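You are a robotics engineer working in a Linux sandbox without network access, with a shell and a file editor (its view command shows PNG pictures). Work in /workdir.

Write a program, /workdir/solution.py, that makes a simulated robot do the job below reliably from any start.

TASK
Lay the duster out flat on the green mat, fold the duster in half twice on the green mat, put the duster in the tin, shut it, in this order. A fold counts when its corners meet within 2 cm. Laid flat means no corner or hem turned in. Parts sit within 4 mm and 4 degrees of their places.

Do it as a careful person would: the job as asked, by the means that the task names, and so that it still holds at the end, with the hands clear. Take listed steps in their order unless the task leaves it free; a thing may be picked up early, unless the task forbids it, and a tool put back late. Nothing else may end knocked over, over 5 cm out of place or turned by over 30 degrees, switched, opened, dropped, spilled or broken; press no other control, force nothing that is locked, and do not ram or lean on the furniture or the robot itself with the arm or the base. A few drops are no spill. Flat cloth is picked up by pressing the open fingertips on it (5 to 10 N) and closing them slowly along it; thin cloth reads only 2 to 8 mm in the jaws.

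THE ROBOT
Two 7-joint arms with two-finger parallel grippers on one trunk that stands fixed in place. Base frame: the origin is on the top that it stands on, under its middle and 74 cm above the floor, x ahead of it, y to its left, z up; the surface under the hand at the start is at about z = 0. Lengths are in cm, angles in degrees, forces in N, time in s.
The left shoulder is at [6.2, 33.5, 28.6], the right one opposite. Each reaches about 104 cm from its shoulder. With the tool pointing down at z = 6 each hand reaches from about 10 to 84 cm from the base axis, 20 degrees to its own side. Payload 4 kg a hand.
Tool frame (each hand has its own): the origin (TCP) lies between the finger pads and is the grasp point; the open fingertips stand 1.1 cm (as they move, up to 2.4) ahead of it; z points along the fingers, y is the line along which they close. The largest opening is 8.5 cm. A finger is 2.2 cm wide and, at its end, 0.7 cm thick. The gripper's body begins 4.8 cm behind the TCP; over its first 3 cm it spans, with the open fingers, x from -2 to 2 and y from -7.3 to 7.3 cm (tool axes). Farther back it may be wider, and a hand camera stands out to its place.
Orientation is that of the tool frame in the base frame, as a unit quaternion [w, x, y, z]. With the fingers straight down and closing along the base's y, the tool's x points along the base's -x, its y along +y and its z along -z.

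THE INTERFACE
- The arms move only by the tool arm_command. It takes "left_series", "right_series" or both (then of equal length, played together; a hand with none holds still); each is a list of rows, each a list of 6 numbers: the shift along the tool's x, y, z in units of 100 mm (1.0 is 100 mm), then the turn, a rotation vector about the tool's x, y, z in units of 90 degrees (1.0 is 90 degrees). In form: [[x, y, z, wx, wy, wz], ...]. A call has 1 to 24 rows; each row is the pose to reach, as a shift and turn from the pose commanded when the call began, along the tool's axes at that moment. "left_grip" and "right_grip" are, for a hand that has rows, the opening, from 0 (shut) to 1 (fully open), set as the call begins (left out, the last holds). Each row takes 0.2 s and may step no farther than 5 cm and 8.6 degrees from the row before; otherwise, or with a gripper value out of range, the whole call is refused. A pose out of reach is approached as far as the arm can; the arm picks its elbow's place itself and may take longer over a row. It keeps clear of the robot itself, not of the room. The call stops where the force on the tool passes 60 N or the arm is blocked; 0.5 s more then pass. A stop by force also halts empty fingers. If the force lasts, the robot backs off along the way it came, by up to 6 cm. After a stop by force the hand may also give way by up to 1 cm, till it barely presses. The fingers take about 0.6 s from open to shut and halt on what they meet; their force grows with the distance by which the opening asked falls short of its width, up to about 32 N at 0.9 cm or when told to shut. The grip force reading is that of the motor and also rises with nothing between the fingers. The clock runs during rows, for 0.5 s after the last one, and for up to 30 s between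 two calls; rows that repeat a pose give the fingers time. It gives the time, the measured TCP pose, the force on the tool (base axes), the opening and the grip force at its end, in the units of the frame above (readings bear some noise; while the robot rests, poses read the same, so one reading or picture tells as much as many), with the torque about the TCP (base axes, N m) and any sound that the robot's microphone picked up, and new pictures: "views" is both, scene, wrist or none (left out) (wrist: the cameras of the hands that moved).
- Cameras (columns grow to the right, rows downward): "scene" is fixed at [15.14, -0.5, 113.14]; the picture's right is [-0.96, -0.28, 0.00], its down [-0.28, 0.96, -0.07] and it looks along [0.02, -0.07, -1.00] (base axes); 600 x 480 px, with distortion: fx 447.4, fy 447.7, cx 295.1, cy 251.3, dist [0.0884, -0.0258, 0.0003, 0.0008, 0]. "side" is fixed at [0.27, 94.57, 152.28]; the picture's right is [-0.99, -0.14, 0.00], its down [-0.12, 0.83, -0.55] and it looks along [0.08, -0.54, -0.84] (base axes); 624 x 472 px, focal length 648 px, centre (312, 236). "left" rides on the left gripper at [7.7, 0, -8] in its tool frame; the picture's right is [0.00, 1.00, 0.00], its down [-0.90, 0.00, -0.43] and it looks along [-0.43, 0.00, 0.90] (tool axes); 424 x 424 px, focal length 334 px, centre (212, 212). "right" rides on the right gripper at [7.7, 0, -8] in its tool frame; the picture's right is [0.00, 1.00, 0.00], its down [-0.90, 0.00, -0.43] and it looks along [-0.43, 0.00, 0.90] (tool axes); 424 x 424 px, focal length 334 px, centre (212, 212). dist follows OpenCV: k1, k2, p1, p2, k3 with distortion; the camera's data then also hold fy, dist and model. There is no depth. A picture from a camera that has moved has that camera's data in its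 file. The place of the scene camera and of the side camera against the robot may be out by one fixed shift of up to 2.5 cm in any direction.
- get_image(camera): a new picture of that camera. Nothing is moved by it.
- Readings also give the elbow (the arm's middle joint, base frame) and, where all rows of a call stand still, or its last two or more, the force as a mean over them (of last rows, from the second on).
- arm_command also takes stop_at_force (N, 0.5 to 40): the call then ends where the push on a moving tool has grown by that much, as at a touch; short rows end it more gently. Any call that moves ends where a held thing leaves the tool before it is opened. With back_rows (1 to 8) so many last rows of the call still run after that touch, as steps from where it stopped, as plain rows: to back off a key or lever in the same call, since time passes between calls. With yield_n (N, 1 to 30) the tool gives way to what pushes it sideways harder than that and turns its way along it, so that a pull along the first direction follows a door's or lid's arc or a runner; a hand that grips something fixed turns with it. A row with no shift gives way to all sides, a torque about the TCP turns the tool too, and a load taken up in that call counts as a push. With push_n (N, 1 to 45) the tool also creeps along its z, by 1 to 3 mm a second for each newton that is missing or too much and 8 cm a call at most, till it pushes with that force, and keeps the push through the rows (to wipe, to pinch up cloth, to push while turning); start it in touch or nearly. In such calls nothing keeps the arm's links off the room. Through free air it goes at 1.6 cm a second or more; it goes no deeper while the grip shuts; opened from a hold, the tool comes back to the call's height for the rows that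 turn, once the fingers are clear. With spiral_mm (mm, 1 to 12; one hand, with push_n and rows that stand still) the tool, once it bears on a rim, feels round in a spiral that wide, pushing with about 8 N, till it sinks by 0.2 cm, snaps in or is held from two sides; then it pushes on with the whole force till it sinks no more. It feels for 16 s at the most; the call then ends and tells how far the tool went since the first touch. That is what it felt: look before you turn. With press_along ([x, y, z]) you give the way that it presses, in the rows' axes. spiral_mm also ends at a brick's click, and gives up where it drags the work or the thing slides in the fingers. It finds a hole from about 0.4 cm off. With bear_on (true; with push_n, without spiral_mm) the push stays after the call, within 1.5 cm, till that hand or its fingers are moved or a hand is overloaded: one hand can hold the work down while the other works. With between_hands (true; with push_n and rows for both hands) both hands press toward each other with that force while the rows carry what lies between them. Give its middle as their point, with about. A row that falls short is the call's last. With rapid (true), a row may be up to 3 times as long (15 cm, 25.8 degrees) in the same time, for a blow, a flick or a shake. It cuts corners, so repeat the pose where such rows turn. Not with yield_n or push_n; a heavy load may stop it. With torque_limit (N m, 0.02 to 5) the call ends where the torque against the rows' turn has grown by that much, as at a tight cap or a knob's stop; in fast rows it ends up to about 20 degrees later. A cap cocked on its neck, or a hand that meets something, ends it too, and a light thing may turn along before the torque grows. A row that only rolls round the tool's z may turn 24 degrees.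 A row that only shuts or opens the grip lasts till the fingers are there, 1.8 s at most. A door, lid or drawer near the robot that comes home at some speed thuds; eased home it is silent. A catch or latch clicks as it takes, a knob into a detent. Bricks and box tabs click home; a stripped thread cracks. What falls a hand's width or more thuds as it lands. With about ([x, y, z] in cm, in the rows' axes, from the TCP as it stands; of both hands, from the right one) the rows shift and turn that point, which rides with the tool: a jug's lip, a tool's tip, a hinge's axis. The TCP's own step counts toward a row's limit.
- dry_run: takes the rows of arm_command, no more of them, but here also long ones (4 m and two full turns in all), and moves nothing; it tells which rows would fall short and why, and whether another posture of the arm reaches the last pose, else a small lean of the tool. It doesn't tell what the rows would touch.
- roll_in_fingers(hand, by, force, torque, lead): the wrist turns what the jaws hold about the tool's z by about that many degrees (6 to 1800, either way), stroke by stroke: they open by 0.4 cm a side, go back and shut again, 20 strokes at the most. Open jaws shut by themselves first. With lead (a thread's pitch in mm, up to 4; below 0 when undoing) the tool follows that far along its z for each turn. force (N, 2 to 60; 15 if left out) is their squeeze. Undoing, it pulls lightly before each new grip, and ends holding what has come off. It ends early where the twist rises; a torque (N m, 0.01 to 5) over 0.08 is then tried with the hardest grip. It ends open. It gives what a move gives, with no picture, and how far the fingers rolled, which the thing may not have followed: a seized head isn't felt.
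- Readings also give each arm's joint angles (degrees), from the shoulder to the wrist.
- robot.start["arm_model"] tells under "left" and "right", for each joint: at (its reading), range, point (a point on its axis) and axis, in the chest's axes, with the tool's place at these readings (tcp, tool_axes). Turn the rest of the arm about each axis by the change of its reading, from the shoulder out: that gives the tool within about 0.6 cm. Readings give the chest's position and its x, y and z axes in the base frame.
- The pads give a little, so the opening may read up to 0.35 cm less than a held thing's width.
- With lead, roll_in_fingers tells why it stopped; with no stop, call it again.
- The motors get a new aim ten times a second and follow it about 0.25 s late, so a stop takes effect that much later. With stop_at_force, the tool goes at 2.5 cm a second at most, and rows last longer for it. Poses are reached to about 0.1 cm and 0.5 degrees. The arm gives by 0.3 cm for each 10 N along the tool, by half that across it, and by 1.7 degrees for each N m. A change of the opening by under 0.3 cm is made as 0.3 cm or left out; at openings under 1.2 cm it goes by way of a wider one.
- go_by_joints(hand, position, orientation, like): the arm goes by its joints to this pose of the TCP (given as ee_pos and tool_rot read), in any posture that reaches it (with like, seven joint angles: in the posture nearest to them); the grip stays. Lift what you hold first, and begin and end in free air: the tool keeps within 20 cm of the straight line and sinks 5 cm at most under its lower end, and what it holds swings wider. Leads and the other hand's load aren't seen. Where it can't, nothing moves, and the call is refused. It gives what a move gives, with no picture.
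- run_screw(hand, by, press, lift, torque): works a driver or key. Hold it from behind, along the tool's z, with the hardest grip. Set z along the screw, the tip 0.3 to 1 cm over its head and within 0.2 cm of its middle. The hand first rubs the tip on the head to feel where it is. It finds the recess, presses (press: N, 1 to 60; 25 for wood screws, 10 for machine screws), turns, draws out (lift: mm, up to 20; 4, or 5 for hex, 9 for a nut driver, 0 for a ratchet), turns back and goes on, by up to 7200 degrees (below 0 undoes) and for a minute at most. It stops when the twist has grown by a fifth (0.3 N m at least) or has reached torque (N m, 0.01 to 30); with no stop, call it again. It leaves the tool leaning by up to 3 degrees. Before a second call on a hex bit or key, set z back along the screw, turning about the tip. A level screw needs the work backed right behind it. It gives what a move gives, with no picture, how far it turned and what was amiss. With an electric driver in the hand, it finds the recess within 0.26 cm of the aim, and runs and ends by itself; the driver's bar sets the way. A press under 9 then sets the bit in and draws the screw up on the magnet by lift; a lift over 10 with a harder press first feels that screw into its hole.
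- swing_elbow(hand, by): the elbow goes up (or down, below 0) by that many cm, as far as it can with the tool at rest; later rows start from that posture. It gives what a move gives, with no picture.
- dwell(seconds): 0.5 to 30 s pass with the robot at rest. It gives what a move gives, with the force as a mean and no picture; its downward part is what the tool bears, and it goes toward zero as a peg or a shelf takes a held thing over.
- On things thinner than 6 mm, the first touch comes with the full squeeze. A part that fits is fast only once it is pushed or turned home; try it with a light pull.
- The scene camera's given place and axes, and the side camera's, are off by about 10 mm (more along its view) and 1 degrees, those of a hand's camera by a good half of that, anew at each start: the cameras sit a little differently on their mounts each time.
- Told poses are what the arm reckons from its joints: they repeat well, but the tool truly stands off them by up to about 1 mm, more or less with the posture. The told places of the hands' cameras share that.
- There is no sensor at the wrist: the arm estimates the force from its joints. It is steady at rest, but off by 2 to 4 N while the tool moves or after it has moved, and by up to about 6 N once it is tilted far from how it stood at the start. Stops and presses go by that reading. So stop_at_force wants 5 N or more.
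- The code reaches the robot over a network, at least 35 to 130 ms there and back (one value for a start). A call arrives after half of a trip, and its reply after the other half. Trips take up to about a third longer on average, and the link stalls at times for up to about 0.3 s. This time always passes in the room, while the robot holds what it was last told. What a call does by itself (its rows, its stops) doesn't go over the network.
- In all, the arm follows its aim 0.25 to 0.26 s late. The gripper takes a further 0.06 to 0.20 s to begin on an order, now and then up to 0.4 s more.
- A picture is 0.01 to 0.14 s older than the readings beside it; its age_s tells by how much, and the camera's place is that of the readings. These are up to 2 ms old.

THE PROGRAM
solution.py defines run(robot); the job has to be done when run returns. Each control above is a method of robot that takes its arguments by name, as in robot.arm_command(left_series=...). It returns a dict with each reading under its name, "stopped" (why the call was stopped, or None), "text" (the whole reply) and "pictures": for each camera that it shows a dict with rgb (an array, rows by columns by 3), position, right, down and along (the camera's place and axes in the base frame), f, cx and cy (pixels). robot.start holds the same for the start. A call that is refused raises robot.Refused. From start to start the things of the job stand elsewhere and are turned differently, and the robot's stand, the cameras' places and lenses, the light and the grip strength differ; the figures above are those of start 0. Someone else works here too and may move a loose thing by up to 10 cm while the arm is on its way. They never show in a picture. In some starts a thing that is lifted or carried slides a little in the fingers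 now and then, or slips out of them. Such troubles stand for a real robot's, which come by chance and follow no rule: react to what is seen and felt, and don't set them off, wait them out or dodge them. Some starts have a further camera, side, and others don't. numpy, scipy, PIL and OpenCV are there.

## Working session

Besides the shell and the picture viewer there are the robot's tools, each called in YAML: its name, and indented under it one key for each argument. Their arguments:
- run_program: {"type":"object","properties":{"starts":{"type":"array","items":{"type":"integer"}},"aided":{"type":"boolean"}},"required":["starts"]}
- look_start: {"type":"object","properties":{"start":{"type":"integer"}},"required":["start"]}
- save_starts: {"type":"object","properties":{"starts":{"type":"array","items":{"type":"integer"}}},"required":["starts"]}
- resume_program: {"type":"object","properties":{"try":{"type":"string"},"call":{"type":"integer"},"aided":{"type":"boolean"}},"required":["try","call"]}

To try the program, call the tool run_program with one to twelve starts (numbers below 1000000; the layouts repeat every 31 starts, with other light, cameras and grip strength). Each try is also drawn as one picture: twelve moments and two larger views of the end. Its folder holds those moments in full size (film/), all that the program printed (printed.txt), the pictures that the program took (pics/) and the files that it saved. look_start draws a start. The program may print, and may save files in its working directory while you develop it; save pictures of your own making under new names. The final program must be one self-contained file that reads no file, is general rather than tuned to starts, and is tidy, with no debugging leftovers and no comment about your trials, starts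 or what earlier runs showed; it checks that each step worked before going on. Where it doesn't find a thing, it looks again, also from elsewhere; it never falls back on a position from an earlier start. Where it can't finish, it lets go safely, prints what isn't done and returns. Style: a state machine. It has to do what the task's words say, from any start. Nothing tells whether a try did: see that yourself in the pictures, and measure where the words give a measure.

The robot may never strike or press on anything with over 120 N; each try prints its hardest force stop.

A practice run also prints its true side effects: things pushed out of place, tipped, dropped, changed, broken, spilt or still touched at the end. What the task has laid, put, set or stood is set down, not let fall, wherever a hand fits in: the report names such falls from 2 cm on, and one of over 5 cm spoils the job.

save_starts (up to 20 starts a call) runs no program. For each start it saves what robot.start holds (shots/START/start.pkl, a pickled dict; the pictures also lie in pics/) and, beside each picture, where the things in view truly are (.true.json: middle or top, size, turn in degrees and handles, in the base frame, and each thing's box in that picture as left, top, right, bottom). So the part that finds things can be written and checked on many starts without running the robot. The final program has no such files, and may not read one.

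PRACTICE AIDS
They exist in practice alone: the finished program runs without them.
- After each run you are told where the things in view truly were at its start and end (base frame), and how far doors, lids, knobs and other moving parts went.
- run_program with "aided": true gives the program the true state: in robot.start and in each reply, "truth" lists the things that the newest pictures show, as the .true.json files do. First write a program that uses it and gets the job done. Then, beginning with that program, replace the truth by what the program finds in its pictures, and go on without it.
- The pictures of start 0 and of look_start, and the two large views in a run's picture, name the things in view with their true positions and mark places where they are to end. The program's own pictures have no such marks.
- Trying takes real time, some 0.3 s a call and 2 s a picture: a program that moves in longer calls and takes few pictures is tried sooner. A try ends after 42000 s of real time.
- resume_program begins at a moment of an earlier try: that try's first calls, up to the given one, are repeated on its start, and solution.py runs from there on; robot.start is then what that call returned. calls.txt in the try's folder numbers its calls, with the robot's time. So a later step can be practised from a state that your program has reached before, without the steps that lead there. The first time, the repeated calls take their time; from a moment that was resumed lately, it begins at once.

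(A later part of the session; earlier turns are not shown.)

```bash
cd /workdir; wc -l dev/*.py; cat dev/hands.py
```

```text
   222 dev/arms.py
   127 dev/cloth.py
   241 dev/core.py
    51 dev/eyes.py
    91 dev/fake.py
   169 dev/flat.py
    50 dev/fold.py
    60 dev/fold2.py
    40 dev/fold3.py
    47 dev/fold4.py
     1 dev/full.py
   247 dev/hands.py
    62 dev/lay1.py
    12 dev/lid1.py
    21 dev/lid2.py
   187 dev/main.py
    70 dev/s10.py
    55 dev/s11.py
    29 dev/s12.py
    29 dev/s13.py
    50 dev/sc1.py
    86 dev/sc2.py
   126 dev/scene.py
   206 dev/sight.py
    28 dev/spy.py
    33 dev/st4.py
    43 dev/st5.py
    24 dev/st6.py
    43 dev/st7.py
    50 dev/st8.py
    37 dev/st9.py
   154 dev/tin.py
   134 dev/tri.py
   100 dev/two.py
    68 dev/x3.py
  2993 total


# ---------------------------------------------------------------- taking hold of cloth

# How far in from the edge the fingers stand, their opening and push, by how much the ridge that they gather is
# turned from the inward direction, and how far along that ridge they are set off. Two fingers on the cloth gather
# its top layer alone; to gather all, one stands on the mat beside it, lower by the layers' thickness. The hand may be
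# turned by up to the leeway where it lacks room.
Pinch = namedtuple("Pinch", "depth opening push askew aside layers lead leeway", defaults=[0, 0.0, 0.0, 0.0, 24])
ON_TOP = Pinch(3.0, 3.6, 7.5)
AT_HEM = Pinch(2.0, 3.6, 7.5)
AT_CORNER = Pinch(1.7, 4.0, 7.0, 45, 3.7, leeway=10)
AT_CREASE = Pinch(1.1, 3.6, 7.5, 90, layers=0.25)
AT_PACKET = Pinch(1.7, 5.2, 10.0, 90, layers=0.62, lead=0.25)
PRESSING = Pinch(4.0, 0.6, 5.0, leeway=66)
LEANS = np.array([pose((0, 0), 0, 0, lean, toward) for lean in (12, 26) for toward in range(0, 360, 45)] + [0 * UP])
# The hand that takes an edge by its faces: how far it reaches in, its opening, its tilt about the edge, its lean along
# it, and its roll while it goes in under the raised corner.
SCOOP_DEPTH, SCOOP_OPENING, SCOOP_TILT, SCOOP_LEAN, SCOOP_ROLL = 3.5, 7.0, -45.0, 15.0, 32.0
# How far from the crease it goes in, the slots that it closes to while it combs the layers out, and how far it combs.
SCOOP_ENTRY, COMB_SLOTS, COMB_WAY = 4.8, (0.7, 0.5, 0.38), 3.0
# Its depth, height and tilt on the way in, and on the way out if it has got nothing.
ENTRY_PATH = ((-13, 9, -12), (-4, 2.5, -38), (-1.5, 1.3, SCOOP_TILT), (SCOOP_DEPTH, 1.3, SCOOP_TILT))
EXIT_PATH = ((-1, 1.5, -42), (-3, 5, -30), (-3, 11, 0))
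# The hand that raises the corner: how far from the crease it pinches, and how it turns and leans to make way.
RAISE_ASIDE, RAISE_TURN, RAISE_LEAN = 0.9, -25.0, np.array([34.0, -14.0])
# Its distance from the edge and from the crease, its height, and the share of that turn and lean.
RAISE_PATH = ((2.8, 1.1, 2.5, 0.3), (3.3, 1.5, 4.3, 0.65), (4.0, 2.0, 6.0, 1))
LOWER_PATH = ((3.3, 1.6, 4.6, 1), (2.8, 1.1, 2.6, 1))
LEAVE_PATH = ((5, 0.5, 5.5, 1), (9, -1, 12, 0.7))


def edge_on(place, z, inward, opening, tilt, roll=0.0):
    """The pose of the right hand, tilted about an edge, that has its outer fingertip at a place and height."""
    along, way = np.r_[unit(inward - 90), 0], np.r_[unit(inward), 0]
    turns = Rot.from_rotvec([-tilt * along, SCOOP_LEAN * way, roll * UP[:3]], degrees=True)
    side, across, body = (turns[0] * turns[1] * turns[2]).apply([along, way, UP[:3]])
    drawn_back = FINGER_LINK - np.sqrt(FINGER_LINK**2 - max(opening / 2 - FINGER, 0)**2)
    middle = np.r_[place, z] + opening / 2 * across - drawn_back * body
    p = pose(middle, middle[2], 0, np.degrees(np.arccos(body[2])), heading(body))
    p[3] = heading(lean_matrix(p[None])[0].T @ side)
    return unwound("right", p)


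class Hands:
    """The ways in which a hand takes, carries and lets go of cloth."""

    def __init__(self, arms, eyes, scene):
        self.arms, self.eyes, self.scene = arms, eyes, scene
        self.wary = True

    def options(self, hand, tip, pinch, later=()):
        """Poses with both fingertips level for a pinch at a tip, the best first, and their costs.

        later holds the (place, turn) pairs that the hand is to go on to.
        """
        axis = tip.inward + pinch.askew
        spot = tip.place + pinch.depth * unit(tip.inward) + pinch.aside * unit(axis)
        twists = np.linspace(-pinch.leeway, pinch.leeway, 5 if pinch.leeway > 10 else 3)
        side, twist, lean = np.array(list(product((0, 180), twists, range(-22, 33, 6)))).T
        heights = 0.3 + self.scene.support(spot) + 1.1 * np.sin(np.radians(abs(lean)))
        poses = unwound(hand, [pose(spot, z, axis + s + t, l, axis + t) for z, s, t, l in zip(heights, side, twist, lean)])
        room = np.minimum(room_for(hand, poses, self.arms.boxes), room_for(hand, poses + 9 * UP, self.arms.boxes) + 1)
        cost = (twist / max(pinch.leeway, 24))**2 + (lean / 14)**2 + (pinch.aside > 0) * (np.minimum(lean, 0) / 6)**2
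        cost = cost + 2 * np.maximum(1.5 - room, 0)**2
        for (xy, turn), yaw in product(later, np.unique(poses[:, 3])):
            ends = pose(xy, 2.5, yaw + turn) + LEANS
            cramped = max(2 - room_for(hand, ends, self.arms.boxes).max(), 0)
            cost[poses[:, 3] == yaw] += (roll_excess(hand, xy, yaw + turn) / 8)**2 + cramped**2 / 2
        return poses[cost.argsort()], np.sort(cost)

    def nearer_hand(self, tip, pinch, later, rather):
        """The hand that can best work alone at a tip, its pose there and the cost of that."""
        best = {hand: [column[0] for column in self.options(hand, tip, pinch, later)] for hand in HANDS}
        hand = min(HANDS, key=lambda h: best[h][1] + 2 * (h != rather))
        return hand, *best[hand]

    def hover(self, hand, p, opening):
        """Takes the hand over pose p, with its camera nearly above the fingertips' place, and looks."""
        over = np.array([p + pose(-back * unit(p[3]), 11, 0) for back in (5, 2.5, 0)])
        room = room_for(hand, over, self.arms.boxes, self.arms.balls(OTHER[hand]))
        self.arms.travel(hand, over[np.minimum(room, 1.5).argmax()], grip={hand: opening})
        return Outline([self.eyes.snap(hand, close=True)], p[:2], 9)

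    def compare(self, close, outline):
        """Gives a step up if the duster has been moved since it was planned, but not twice running."""
        self.wary = not (self.wary and close.differs(outline))
        if not self.wary:
            raise Trouble("the duster is not where it was")

    def take(self, hand, p, tip, pinch, outline):
        """Looks again at a tip of the outline and pinches the cloth there."""
        for attempt in range(3):
            close = self.hover(hand, p, pinch.opening)
            again = close.tip_near(tip.place, 2.5) if tip.quality > 0 else None
            if again is not None:
                p = p + pose(again.place - tip.place, 0, 0)
                tip = again
            elif attempt == 0 and not self.arms.holds(OTHER[hand]):
                self.compare(close, outline)
            if self.arms.pinch(hand, p, pinch.opening, pinch.push + attempt):
                return
            self.back_off(hand, p, tip.inward, pinch.opening)
            p, pinch = p + pose(0.8 * unit(tip.inward), 0, 0), pinch._replace(opening=pinch.opening + 0.5)
        raise Trouble("the duster does not come into the fingers")

    def take_layers(self, hand, inside, inward, pinch, outline):
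        """Pinches all layers at a fold, which lies straight outward from a place inside the outline."""
        def upon(seen):
            spot = seen.rim_toward(inside, inward + 180) + pinch.depth * unit(inward)
            tilt = np.degrees(pinch.layers / (pinch.opening + FINGER))
            return unwound(hand, pose(spot, 0.5, inward - 90, tilt, inward + 180))

        p, least = upon(outline), 0.7 * pinch.layers - 0.13
        for attempt in range(4):
            close = self.hover(hand, p, pinch.opening)
            if attempt == 0:
                self.compare(close, outline)
            p = upon(close) if close.area > 20 else p
            if self.arms.pinch(hand, p, pinch.opening, pinch.push, inward, pinch.lead) and self.arms.width(hand) > least:
                return
            self.back_off(hand, p, inward, pinch.opening)
            pinch = pinch._replace(depth=pinch.depth + 0.1, opening=pinch.opening + 0.2)
        raise Trouble("the duster does not come into the fingers")

    def back_off(self, hand, p, inward, opening):
        """Lets go after a pinch at pose p, stroking outward what it has pushed in."""
        self.arms.hold([hand], 2, grip={hand: opening})
        self.arms.move({hand: [p + UP, p + pose(-2 * unit(inward), 1, 0), p + 6 * UP]}, step=1.5)

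    def scoop(self, outline, shape, aside):
        """Takes all layers at a shape's near edge by their faces, so far aside of its crease; gives the edge's place.

        The left hand raises the crease's corner. The right goes in beneath it and slides along under the edge.
        """
        def reaching(aside, depth=SCOOP_DEPTH, z=1.3, opening=SCOOP_OPENING, tilt=SCOOP_TILT, roll=0):
            return edge_on(corner + depth * way + aside * side, z, shape.yaw, opening, tilt, roll)

        def raising(path):
            return [np.r_[corner + depth * way + off * side, z, yaw + share * RAISE_TURN, share * RAISE_LEAN @ shape.axes()]
                    for depth, off, z, share in path]

        def close(*widths):
            for width in widths:
                arms.play({"right": np.tile(reaching(aside, opening=max(width, 0.3)), (3, 1))}, grip={"right": width})

        def comb():
            close(4.5, 2.5, 1.2)
            for slot in COMB_SLOTS:
                close(slot)
                arms.move({"right": reaching(aside + COMB_WAY, opening=slot)}, step=0.6, stop_at_force=8)
                arms.hold(["right"], 2, grip={"right": 1.3})
                arms.move({"right": reaching(aside, opening=1.3)}, step=1.2)

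        arms, (way, side) = self.arms, shape.axes()
        edge = outline.rim_toward(shape.at(0, aside - FOLDED / 2), shape.yaw + 180)
        corner = edge - aside * side
        entry = [reaching(SCOOP_ENTRY, depth, z, tilt=tilt, roll=SCOOP_ROLL) for depth, z, tilt in ENTRY_PATH]
        arms.travel("right", entry[0], grip={"right": SCOOP_OPENING})
        self.take_layers("left", corner + 6 * way + RAISE_ASIDE * side, shape.yaw, AT_CREASE, outline)
        yaw = arms.where("left")[3]
        self.make_sure(arms.move({"left": raising(RAISE_PATH)}, step=1.0, turn=4), "left")
        under = (arms.move({"right": entry[1:3]}, step=2.0, stop_at_force=15)
                 and arms.move({"right": entry[3]}, step=1.0, stop_at_force=15))
        slide = [reaching((aside + SCOOP_ENTRY) / 2, roll=SCOOP_ROLL / 2), reaching(aside)]
        arms.move({"left": raising(LOWER_PATH), "right": slide if under else entry[0]}, step=0.8, turn=4)
        if under:
            comb()
        arms.hold(["left"], 2, grip={"left": 2.4})
        arms.move({"left": raising(LEAVE_PATH)})
        if under:
            close(0)
        self.scene.park("left")
        if not arms.holds("right") or arms.width("right") < 0.15:
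            if under:
                close(2.5)
                arms.move({"right": [reaching(aside, depth, z, 2.5, tilt) for depth, z, tilt in EXIT_PATH]}, step=1.2)
            raise Trouble("the duster's edge does not come between the fingers")
        return edge

    def make_sure(self, arrived, *hands):
        """Makes sure that hands which carry the duster have arrived and still hold it."""
        if not all(self.arms.holds(hand) for hand in hands):
            raise Trouble("the duster slipped out of the fingers")
        if not arrived:
            raise Trouble("the hands were stopped on their way")

    def carry(self, routes, step=2.5, **options):
        self.make_sure(self.arms.glide(routes, fixed_end=False, step=step, **options), *routes)

    def lift(self, *hands):
        self.arms.glide({hand: self.arms.where(hand) + 10 * UP for hand in hands}, fixed_end=False)


class Pair:
    """Both hands holding the duster, on a line that runs from the right hand to the left."""

    def __init__(self, hands, tips, pinches, later):
        """Plans the grips; later holds, by hand, the (place, turn) pairs that it is to go on to."""
        self.hands, self.arms, self.tips, self.pinches = hands, hands.arms, tips, pinches
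        self.along = nearest(heading(tips["left"].place - tips["right"].place), 45)
        (lefts, left_cost), (rights, right_cost) = (hands.options(h, tips[h], pinches[h], later[h]) for h in HANDS)
        i, k, apart = np.indices((10, 10, 3)).reshape(3, -1) * [[1], [1], [12]]
        leaning = rights[k] + np.outer(apart, pose((0, 0), 0, 0, 1, self.along + 180))
        gaps = [ball_gap(arm_balls("left", lefts[i] + z * UP), arm_balls("right", leaning)) for z in (0, 9)]
        cramped = np.maximum(1.5 - np.min(gaps + [room_for("right", leaning, self.arms.boxes) + 1], axis=0), 0)
        cost = left_cost[i] + right_cost[k] + 2 * cramped**2 + (apart / 16)**2
        best = cost.argmin()
        self.cost, self.apart, self.poses = cost[best], apart[best], {"left": lefts[i[best]], "right": rights[k[best]]}

    def take(self, outline):
        arms = self.arms
        self.hands.scene.park("left")
        self.hands.take("right", self.poses["right"], self.tips["right"], self.pinches["right"], outline)
        self.hands.carry({"right": arms.where("right") + pose((0, 0), 0.4, 0, self.apart, self.along + 180)})
        self.hands.take("left", self.poses["left"], self.tips["left"], self.pinches["left"], outline)
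        left, right = (arms.where(hand) for hand in HANDS)
        self.middle, self.span = (left + right)[:2] / 2, dist(left[:2], right[:2])
        self.along = nearest(heading((left - right)[:2]), self.along)
        self.yaws = {"left": left[3] - self.along, "right": right[3] - self.along}
        self.apart = np.clip(1.5 * (20 - self.span), 0, 16)

    def routes(self, stops):
        """Poses for stops of (middle, height, heading of the line, lean to its left)."""
        return {hand: [pose(middle + side * self.span / 2 * unit(along), z, along + self.yaws[hand], lean, along + 90)
                       + pose((0, 0), 0, 0, side * self.apart, along) for middle, z, along, lean in stops]
                for hand, side in (("left", 1), ("right", -1))}

    def go(self, stops, **options):
        self.hands.carry(self.routes(stops), **options)
        self.middle, _, self.along, _ = stops[-1]

    def stretch(self, most):
        """Draws the hands apart till the cloth between them is taut."""
        goal = self.arms.where("left") + pose((most - self.span) * unit(self.along), 0, 0)
        self.arms.move({"left": goal}, step=0.35, stop_at_force=5)
        self.span = dist(*(self.arms.where(hand)[:2] for hand in HANDS))
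        self.apart = np.clip(1.5 * (20 - self.span), 0, 16)

    def release(self, ahead=0.0):
        """Opens the fingers a little, strokes the freed edge down to the line's left and lifts the hands."""
        self.arms.hold(HANDS, 3, grip=dict.fromkeys(HANDS, 2.3))
        if ahead:
            way = unit(self.along + 90)
            self.arms.glide({hand: [self.arms.where(hand) * (1 - UP) + pose(d * way, z, 0) for d, z in ((1.5, 1.0), (ahead, 0.7))]
                             for hand in HANDS}, fixed_end=False, step=1.2)
        self.hands.lift(*HANDS)
```

```bash
cd /workdir; cat dev/core.py dev/arms.py
```

```text
from collections import namedtuple
from itertools import product

import cv2
import numpy as np
from scipy.ndimage import gaussian_filter1d, maximum_filter1d
from scipy.optimize import least_squares, minimize
from scipy.spatial.transform import Rotation as Rot

# ---------------------------------------------------------------- geometry

HANDS = ("left", "right")
OTHER = {"left": "right", "right": "left"}
SHOULDER = {"left": np.array([6.0, 33.0, 28.6]), "right": np.array([6.0, -33.0, 28.6])}
UPPER_ARM, FOREARM, WRIST_TO_TCP = 42.1, 31.5, 31.0
JOINT_SIGNS = np.array([-1, 1, 1, 1, 1, 1, 1])
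TCP_TO_TIP = 2.3
FULL_OPENING, FINGER, FINGER_LINK = 8.5, 0.7, 5.7
SAFE_GAP = 2.5
UP = np.array([0, 0, 1.0, 0, 0, 0])

# Balls that enclose the hand: x, y, z in the tool frame, and radius.
HAND_BALLS = np.array([
    [0, 1.8, 0.6, 1.3], [0, -1.8, 0.6, 1.3], [0, 2.4, -2.2, 1.7], [0, -2.4, -2.2, 1.7],
    [0, 4.6, -6.3, 2.5], [0, -4.6, -6.3, 2.5], [0, 0, -6.3, 2.8], [0, 0, -11, 4.4], [-4.2, 0, -10.5, 2.6],
    [7.9, 0, -9.3, 2.2], [4.8, 2.6, -15, 2.7], [4.8, -2.6, -15, 2.7],
    [0, 0, -17.5, 4.3], [0, 0, -24, 4.3], [0, 0, -31, 5.5]])

# The robot's fixed parts as rods: one end, other end, radius.
FIXED_RODS = [((6, 33, 0), (6, 33, 16), 4.8), ((6, -33, 0), (6, -33, 16), 4.8),
              ((6, 33, 16), (6, 33, 29), 6.2), ((6, -33, 16), (6, -33, 29), 6.2),
              ((0, 0, -1), (0, 0, 0), 5.6), ((0, 0, 0), (0, 0, 9), 3.2), ((6.6, -2.2, 12), (6.6, 2.2, 12), 1.5),
              ((6.6, 2.2, 12), (-10, 2.2, 12), 1.5), ((6.6, -2.2, 12), (-10, -2.2, 12), 1.5),
              ((0, 0, 12), (-16, 0, 74), 2.8)]


def unit(deg):
    return np.array([np.cos(np.radians(deg)), np.sin(np.radians(deg))])


def heading(v):
    return np.degrees(np.arctan2(v[1], v[0]))


def nearest(angle, to, period=360):
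    return to + (angle - to + period / 2) % period - period / 2


def dist(a, b):
    return float(np.linalg.norm(np.asarray(a, float) - b))


def pose(xy, z, yaw, lean=0.0, toward=0.0):
    """Fingertip place, heading of the hand's camera side, and lean of the hand's body."""
    return np.r_[xy[0], xy[1], z, yaw, lean * unit(toward)]


def turned(p, xy, turn):
    """Pose p, taken level to another place and turned about the upright."""
    return pose(xy, p[2], p[3] + turn, np.hypot(*p[4:]), heading(p[4:]) + turn)


def lean_matrix(p):
    return Rot.from_rotvec(np.c_[-p[:, 5], p[:, 4], np.zeros(len(p))], degrees=True).as_matrix()


def frames(poses):
    """TCP places and tool rotations of poses."""
    p = np.atleast_2d(poses)
    turn = Rot.from_euler("z", p[:, 3:4], degrees=True).as_matrix() * [1, -1, -1]
    rot = lean_matrix(p) @ turn
    return p[:, :3] - TCP_TO_TIP * rot[:, :, 2], rot


def posture(hand, poses):
    """Elbow-up joint angles (degrees, signs of the left arm), elbows and wrists of poses."""
    tcp, rot = frames(poses)
    wrist = tcp - WRIST_TO_TCP * rot[:, :, 2]
    v = wrist - SHOULDER[hand]
    span = np.linalg.norm(v, axis=1)
    swing = np.arctan2(v[:, 1], v[:, 0])
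    bend = np.arccos(np.clip((span**2 - UPPER_ARM**2 - FOREARM**2) / (2 * UPPER_ARM * FOREARM), -1, 1))
    lift = np.arccos(v[:, 2] / span) - np.arctan2(FOREARM * np.sin(bend), UPPER_ARM + FOREARM * np.cos(bend))
    upper = Rot.from_euler("ZY", np.c_[swing, lift]).as_matrix()[:, :, 2]
    m = Rot.from_euler("ZY", np.c_[swing, lift + bend]).as_matrix().transpose(0, 2, 1) @ (rot * [-1, -1, 1])
    angles = np.c_[-swing, lift, 0 * lift, bend, np.arctan2(m[:, 1, 2], m[:, 0, 2]),
                   np.arccos(np.clip(m[:, 2, 2], -1, 1)), np.arctan2(m[:, 2, 1], -m[:, 2, 0])]
    angles = np.degrees(angles)
    angles[:, 6] = nearest(angles[:, 6], -angles[:, 0] - np.atleast_2d(poses)[:, 3])
    return angles, SHOULDER[hand] + UPPER_ARM * upper, wrist


def foresee(hand, angles, poses):
    """Joint angles and elbows along poses, each reached with the least motion of the joints, as the arm does it."""
    q, course = np.radians(angles) * JOINT_SIGNS, []
    for wrist, goal in zip(posture(hand, poses)[2], frames(poses)[1] * [-1, -1, 1]):
        for _ in range(2):
            rot, axes = np.eye(3), []
            for k, angle in enumerate(q):
                axes.append(rot[:, 2 - k % 2])
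                rot = Rot.from_rotvec(angle * axes[-1]).as_matrix() @ rot
            elbow, fore = SHOULDER[hand] + UPPER_ARM * axes[2], FOREARM * axes[4]
            levers = [elbow + fore - SHOULDER[hand]] * 3 + [fore] + [0 * fore] * 3
            error = np.r_[wrist - elbow - fore, Rot.from_matrix(goal @ rot.T).as_rotvec()]
            q = q + np.linalg.pinv(np.c_[np.cross(axes, levers), axes].T) @ error
        course.append(np.r_[np.degrees(q) * JOINT_SIGNS, elbow])
    return np.hsplit(np.array(course), [7])


def unwound(hand, poses):
    """Poses with their yaw counted so that the last joint is within half a turn of its middle."""
    p = np.array(poses, float)
    p[..., 3] += 360 * np.round(posture(hand, p)[0][:, 6] / 360).reshape(p.shape[:-1])
    return p


def roll_excess(hand, xy, yaw):
    """By how much an upright hand's yaw has to change for its last joint to stay well within range."""
    roll = posture(hand, pose(xy, 10, yaw))[0][0, 6]
    return roll - np.clip(roll, -155, 155)


def joint_margin(hand, poses):
    """Degrees left to the nearest joint limit or awkward posture."""
    q = posture(hand, poses)[0]
    return np.min([141 - q[:, 3], q[:, 3] - 15, q[:, 5] - 8, 114 - q[:, 5],
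                   170 - abs(q[:, 6]), 110 - abs(q[:, 4])], axis=0)


def balls_round(hand, tcp, rot, elbow):
    """Centres (pose, ball, xyz) and radii of balls round the hand, forearm and upper arm."""
    wrist = tcp - WRIST_TO_TCP * rot[:, :, 2]
    parts = [tcp[:, None] + np.einsum("nij,bj->nbi", rot, HAND_BALLS[:, :3]),
             np.stack([wrist + (elbow - wrist) * t for t in (0.25, 0.5, 0.75, 1)], 1),
             np.stack([elbow + (SHOULDER[hand] - elbow) * t for t in (0.2, 0.4, 0.6)], 1)]
    return np.concatenate(parts, 1), np.r_[HAND_BALLS[:, 3], 4.5, 4.5, 5.5, 6.5, 6.0, 5.5, 5.5]


def arm_balls(hand, poses, elbow=None):
    return balls_round(hand, *frames(poses), posture(hand, poses)[1] if elbow is None else np.atleast_2d(elbow))


def swept_balls(hand, stops):
    """Balls round the arm while its joints turn evenly from one set of angles to the next."""
    q = np.linspace(stops[:-1], stops[1:], 20).reshape(-1, 7) * JOINT_SIGNS
    upper = Rot.from_euler("ZYZ", q[:, :3], degrees=True)
    fore = upper * Rot.from_euler("YZ", q[:, 3:5], degrees=True)
    rot = (fore * Rot.from_euler("YZ", q[:, 5:], degrees=True)).as_matrix() * [-1, -1, 1]
    elbow = SHOULDER[hand] + upper.apply([0, 0, UPPER_ARM])
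    return balls_round(hand, elbow + fore.apply([0, 0, FOREARM]) + WRIST_TO_TCP * rot[:, :, 2], rot, elbow)


def rod_distance(points, a, b):
    a, ab = np.asarray(a, float), np.subtract(b, a)
    t = np.clip((points - a) @ ab / (ab @ ab), 0, 1)
    return np.linalg.norm(points - a - t[..., None] * ab, axis=-1)


def ball_gap(first, second):
    (a, ra), (b, rb) = first, second
    gaps = np.linalg.norm(a[:, :, None] - b[:, None], axis=-1) - ra[:, None] - rb
    return gaps.min(axis=(1, 2))


class Rect:
    """A rectangle that lies level, with the height of its top."""

    def __init__(self, centre, yaw, size, top=0.0):
        self.centre, self.yaw, self.top = np.array(centre[:2], float), float(yaw), top
        self.size = np.broadcast_to(np.asarray(size, float), 2)

    def axes(self):
        return np.array([unit(self.yaw), unit(self.yaw + 90)])

    def at(self, u, v):
        return self.centre + np.array([u, v]) @ self.axes()

    def facing(self, yaw):
        """The same rectangle, with its first axis the one nearest to yaw."""
        quarters = round((nearest(self.yaw, yaw, 90) - self.yaw) / 90)
        return Rect(self.centre, self.yaw + 90 * quarters, np.roll(self.size, quarters), self.top)

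    def corners(self):
        return np.array([self.at(*(self.size / 2 * s)) for s in ((1, 1), (-1, 1), (-1, -1), (1, -1))])

    def rim(self, count=3):
        """Points round the outline, so many to a side."""
        corners = self.corners()
        return np.vstack([np.linspace(a, b, count, endpoint=False) for a, b in zip(corners, np.roll(corners, -1, 0))])

    def outside(self, xy):
        """Signed distance of points from the outline, below zero inside."""
        d = abs((np.asarray(xy)[..., :2] - self.centre) @ self.axes().T) - self.size / 2
        return np.linalg.norm(np.maximum(d, 0), axis=-1) + np.minimum(d.max(axis=-1), 0)

    def gap(self, points):
        return np.hypot(np.maximum(self.outside(points), 0), np.maximum(points[..., 2] - self.top, 0))


def clearance(hand, poses, boxes=()):
    """Smallest gap of the arm to the table, the robot's fixed parts, its own upper arm and boxes."""
    centres, radii = arm_balls(hand, poses)
    n = len(HAND_BALLS)
    gaps = [(centres[:, 2:, 2] - radii[2:]).min(1) + 1.0,
            ball_gap((centres[:, :n - 1], radii[:n - 1]), (centres[:, -3:], radii[-3:]))]
    gaps += [(rod_distance(centres[:, :-2], a, b) - r - radii[:-2]).min(1) for a, b, r in FIXED_RODS]
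    gaps += [(box.gap(centres) - radii).min(1) for box in boxes]
    return np.min(gaps, axis=0)


def room_for(hand, poses, boxes, other=None):
    """Gap (cm) of poses to everything, the other arm's balls included; limits count as gaps."""
    gaps = [clearance(hand, poses, boxes), 1 + joint_margin(hand, poses) / 3,
            (56 - np.linalg.norm(np.atleast_2d(poses)[:, 4:], axis=1)) / 4]
    if other is not None:
        gaps.append(ball_gap(arm_balls(hand, poses), other))
    return np.min(gaps, axis=0)


SWERVES = np.array([(0, 0, 0, yaw, x, y) for yaw in range(-40, 41, 20) for x in range(-40, 41, 8)
                    for y in range(-40, 41, 8) if np.hypot(x, y) <= 42], float)
SWERVE_COST = ((SWERVES / [1, 1, 1, 40, 24, 24])**2).sum(1)
SWERVE_STEP = (SWERVES[:, None, 3:] - SWERVES[:, 3:]) / [20, 8, 8]
SWERVE_STEP = np.where(abs(SWERVE_STEP).max(-1) > 1, np.inf, 0.4 * (SWERVE_STEP**2).sum(-1))


def swerve(hand, poses, boxes, other, fixed_end):
    """Leans and turns the hand along a fingertip path as little as keeps the arm clear."""
    cost, came_from = np.where(SWERVE_COST == 0, 0, np.inf), []
    for i in range(1, len(poses)):
        beside = other and (other[0][[min(i, len(other[0]) - 1)]], other[1])
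        room = room_for(hand, poses[i] + SWERVES, boxes, beside)
        total = cost[:, None] + SWERVE_STEP
        came_from.append(total.argmin(0))
        cost = total.min(0) + SWERVE_COST + 3 * np.maximum(SAFE_GAP - room, 0)**2
    chosen = [SWERVE_COST.argmin() if fixed_end else cost.argmin()]
    for back in came_from[::-1]:
        chosen.append(back[chosen[-1]])
    offsets = SWERVES[chosen[::-1]]
    offsets[1:-1] = (offsets[:-2] + 2 * offsets[1:-1] + offsets[2:]) / 4
    return poses + offsets


# ---------------------------------------------------------------- arms

MIRROR = {"left": np.ones(7), "right": np.array([-1, 1, -1, 1, -1, 1, -1])}
JOINT_LIMITS = np.array([175, 126, 175, 145, 175, 117, 175])
ELBOW_ROOM = 14.0
SWING_HEIGHT = 16.0


class Trouble(Exception):
    """A step did not go as planned."""


class Arms:
    """Moves both hands through poses given in the base frame."""

    def __init__(self, robot):
        self.robot, self.reading = robot, robot.start
        self.boxes, self.shut = [], dict.fromkeys(HANDS, False)

    def tcp(self, hand):
        w, x, y, z = self.reading[hand + "_tool_rot"]
        return np.array(self.reading[hand + "_ee_pos"], float), Rot.from_quat([x, y, z, w]).as_matrix()

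    def width(self, hand):
        return self.reading[hand + "_grip_width"]

    def holds(self, hand):
        """Whether the fingers are shut on something."""
        return self.shut[hand] and self.width(hand) > 0.015

    def force(self, hand):
        return np.array(self.reading[hand + "_wrist_force"], float)

    def angles(self, hand):
        return self.reading[hand + "_joint angles"] * MIRROR[hand]

    def where(self, hand):
        """The hand's pose, with its yaw counted the way the last joint has turned."""
        place, rot = self.tcp(hand)
        p = pose(place + TCP_TO_TIP * rot[:, 2], place[2] + TCP_TO_TIP * rot[2, 2], 0,
                 np.degrees(np.arccos(np.clip(-rot[2, 2], -1, 1))), heading(-rot[:, 2]))
        p[3] = heading((lean_matrix(p[None])[0].T @ rot)[:, 0])
        p[3] += 360 * np.round((posture(hand, p)[0][0, 6] - self.angles(hand)[6]) / 360)
        return p

    def balls(self, hand):
        return arm_balls(hand, self.where(hand), self.reading[hand + "_elbow"])

    def trace(self, routes, step=3.5, turn=7.5):
        """Evenly spaced poses from where the hands are through their waypoints."""
        ways = {h: [self.where(h)] + list(np.atleast_2d(r)) for h, r in routes.items()}
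        legs = max(map(len, ways.values()))
        ways = np.array([w + w[-1:] * (legs - len(w)) for w in ways.values()])
        rows = []
        for a, b in zip(ways.swapaxes(0, 1)[:-1], ways.swapaxes(0, 1)[1:]):
            lean = np.linalg.norm(np.vstack([a, b])[:, 4:], axis=1).max()
            spin = np.linalg.norm((b - a)[:, 3:], axis=1).max() * (1 + lean / 220)
            shift = np.linalg.norm((b - a)[:, :3], axis=1).max() + TCP_TO_TIP * np.radians(spin) / 2
            n = int(np.ceil(max(shift / step, spin / turn, 1)))
            rows += [a + (b - a) * k / n for k in range(1, n + 1)]
        return dict(zip(routes, np.array(rows).swapaxes(0, 1)))

    def series(self, hand, poses):
        place, rot = self.tcp(hand)
        places, rots = frames(poses)
        turns = Rot.from_matrix(rot.T @ rots).as_rotvec(degrees=True)
        return np.c_[(places - place) @ rot / 10, turns / 90].tolist()

    def play(self, rows, grip=None, views="none", **options):
        """Runs rows of poses, in as many calls as they need; False if a call was stopped."""
        count = len(next(iter(rows.values())))
        self.shut.update({h: opening == 0 for h, opening in (grip or {}).items()})
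        for part in np.array_split(np.arange(count), -(-count // 24)):
            call = {h + "_series": self.series(h, r[part]) for h, r in rows.items()}
            call.update({h + "_grip": opening / FULL_OPENING for h, opening in (grip or {}).items()})
            self.reading = self.robot.arm_command(views=views if part[-1] == count - 1 else "none", **call, **options)
            stopped = self.reading["stopped"] or ""
            self.shut.update({h: False for h in rows if "thing left the tool" in stopped and h + " hand" in stopped})
            if stopped or "out of reach" in self.reading["text"]:
                return False
        return True

    def move(self, routes, step=3.5, turn=7.5, **options):
        return self.play(self.trace(routes, step, turn), **options)

    def hold(self, hands, rows, **options):
        return self.play({h: np.tile(self.where(h), (rows, 1)) for h in hands}, **options)

    def margin(self, rows):
        """Smallest gap (cm) along rows of poses; near joint limits count as small gaps."""
        balls = {h: arm_balls(h, rows[h]) if h in rows else self.balls(h) for h in HANDS}
        gaps = [ball_gap(balls["left"], balls["right"])]
        for hand, poses in rows.items():
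            gaps += [clearance(hand, poses, self.boxes), 1 + joint_margin(hand, poses) / 3]
        return np.min(gaps, axis=0)

    def steer(self, routes, fixed_end=True, step=2.5):
        """Poses along the routes, with the hands leaned and turned where they lack room."""
        plain = {h: np.vstack([self.where(h), r]) for h, r in self.trace(routes, step, 7.5).items()}
        rows = dict(plain)
        for mind_other in (False, True):
            for hand in rows:
                other = arm_balls(OTHER[hand], rows[OTHER[hand]]) if OTHER[hand] in rows else self.balls(OTHER[hand])
                if OTHER[hand] in rows and not mind_other:
                    other = None
                if room_for(hand, rows[hand], self.boxes, other)[2:].min(initial=np.inf) < SAFE_GAP - 0.7:
                    rows[hand] = swerve(hand, plain[hand], self.boxes, other, fixed_end)
        return {h: r[1:] for h, r in rows.items()}

    def set_posture(self, hand, p):
        """Takes the arm to pose p with its elbow straight up."""
        place, rot = frames(p)
        angles = posture(hand, p)[0][0] * MIRROR[hand]
        x, y, z, w = Rot.from_matrix(rot[0]).as_quat()
        self.reading = self.robot.go_by_joints(hand=hand, position=place[0].tolist(),
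                                               orientation=[float(w), float(x), float(y), float(z)],
                                               like=angles.tolist())

    def touch(self, hand, p, force=5):
        """Lowers a hand toward pose p till it meets something; False if it meets nothing."""
        return not self.move({hand: p}, step=0.5, stop_at_force=force)

    def press(self, hand, poses, push, **options):
        """Runs rows of poses with the hand pushing straight down."""
        return self.play({hand: np.array(poses)}, push_n=float(np.clip(push, 2, 40)),
                         press_along=(-self.tcp(hand)[1][2]).tolist(), **options)

    def bear_on(self, hand, p, opening, push):
        """Sets the fingertips on what lies at pose p; gives the force reading that stands for no push."""
        self.move({hand: [p + 4 * UP, p + UP]}, step=2.5, grip={hand: opening})
        zero = np.clip(self.force(hand)[2], -1, 4)
        self.touch(hand, p - 1.6 * UP)
        self.press(hand, [self.where(hand)] * 2, zero + push)
        return zero

    def pinch(self, hand, p, opening, push, inward=None, lead=0.0):
        """Presses the open fingertips down at pose p and closes them along what they stand on.

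        If inward is given, the finger on that side pins the layers and the other pushes their edges up to it.
        The pinning finger is first driven inward by lead, so that it stays put while the jaws close.
        """
        def close(width, force, shift):
            self.press(hand, [self.where(hand) + pose(shift, 0, 0)] * 3, zero + force, grip={hand: width})

        zero, across, stages = self.bear_on(hand, p, opening, push), np.zeros(2), 1
        if inward is not None:
            across, stages = unit(inward), round((opening - 1.4) / 0.7)
        if lead:
            close(opening, push, lead * across)
        for width in np.linspace(opening, 1.4, stages + 1)[1:]:
            close(width, push, across * (opening - 1.4) / stages / 2)
        close(0.5, 4, 0.3 * across)
        close(0, 3, 0.15 * unit(p[3]))
        self.hold([hand], 1)
        self.move({hand: self.where(hand) + 0.6 * UP})
        return self.holds(hand)

    def glide(self, routes, fixed_end=True, step=3.5, **options):
        """Moves along routes with the hands leaned as they need; a way without room is refused."""
        rows = self.trace(self.steer(routes, fixed_end, step), 4.4, 7.9)
        if self.margin(rows)[2:].min(initial=np.inf) < -1.0:
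            raise Trouble("there is no room for the arms")
        return self.play(rows, **options)

    def strain(self, hand, poses):
        """Whether the elbow would come near a wall along poses, and whether it would stray from being straight up."""
        angles, elbows = foresee(hand, self.angles(hand), poses)
        _, lift, roll, *_ = angles[-1]
        return (min(box.gap(elbows).min() for box in self.boxes) < ELBOW_ROOM,
                abs(roll) > np.clip(25 + 1.5 * lift, 25, 70) or (abs(angles) > JOINT_LIMITS - 2).any())

    def swing(self, hand, goal, **options):
        """Takes an empty hand to a pose by the arm's joints, which sets the elbow straight again."""
        def room(stops):
            centres, radii = swept_balls(hand, np.vstack([self.angles(hand), posture(hand, stops)[0]]))
            gaps = [(box.gap(centres) - radii).min() for box in self.boxes]
            return min(2.0, *gaps, *room_for(hand, stops, self.boxes, self.balls(OTHER[hand]))[:-1])

        start = self.where(hand)
        if start[2] < SWING_HEIGHT - 1:
            self.glide({hand: start + UP * (SWING_HEIGHT - start[2])}, fixed_end=False)
        end = goal + UP * max(SWING_HEIGHT - goal[2], 0)
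        middle = (self.where(hand) + end) / 2
        stops = max([[end]] + [[middle + pose((x, 0), z, 0), end] for z in (4, 14) for x in (0, 8, -8)], key=room)
        if room(stops) < 0:
            return False
        try:
            for stop in stops:
                self.set_posture(hand, stop)
        except self.robot.Refused:
            return False
        return self.glide({hand: goal}, **options)

    def way(self, hand, goal, height=11.0):
        """Rows from a hand to a pose, over what stands on the table and round the robot."""
        start = self.where(hand)
        near = dist(start[:2], goal[:2]) < 7
        rise, drop = (p + UP * max(0 if near else height - p[2], 0) for p in (start, goal))
        middle, best = (rise + drop) / 2, None
        for x, y, z in ((0, 0, 0), (10, 0, 6), (20, 0, 8), (10, -12, 6), (10, 12, 6), (0, 0, 16)):
            route = [rise, middle + [x, y, z, 0, 0, 0], drop, goal]
            route = [b for a, b in zip([start] + route, route) if dist(a, b) > 0.01] or [goal]
            rows = self.trace(self.steer({hand: route}, step=4.0), 4.4, 7.9)
            gaps = self.margin(rows)
            merit = gaps[1:].min(initial=SAFE_GAP) - min(gaps[0], gaps[-1], SAFE_GAP)
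            if best is None or merit > best[0]:
                best = merit, rows if gaps[1:].min(initial=SAFE_GAP) > -1.0 else None
            if merit > -1.2:
                break
        return best[1]

    def travel(self, hand, goal, **options):
        """Takes an empty hand to a pose."""
        rows = self.way(hand, goal)
        if rows and not any(self.strain(hand, rows[hand])) and self.play(rows, **options):
            return
        if not self.swing(hand, goal, **options):
            rows = self.way(hand, goal)
            if not rows or self.strain(hand, rows[hand])[0] or not self.play(rows, **options):
                raise Trouble(f"the {hand} hand does not get through")
```

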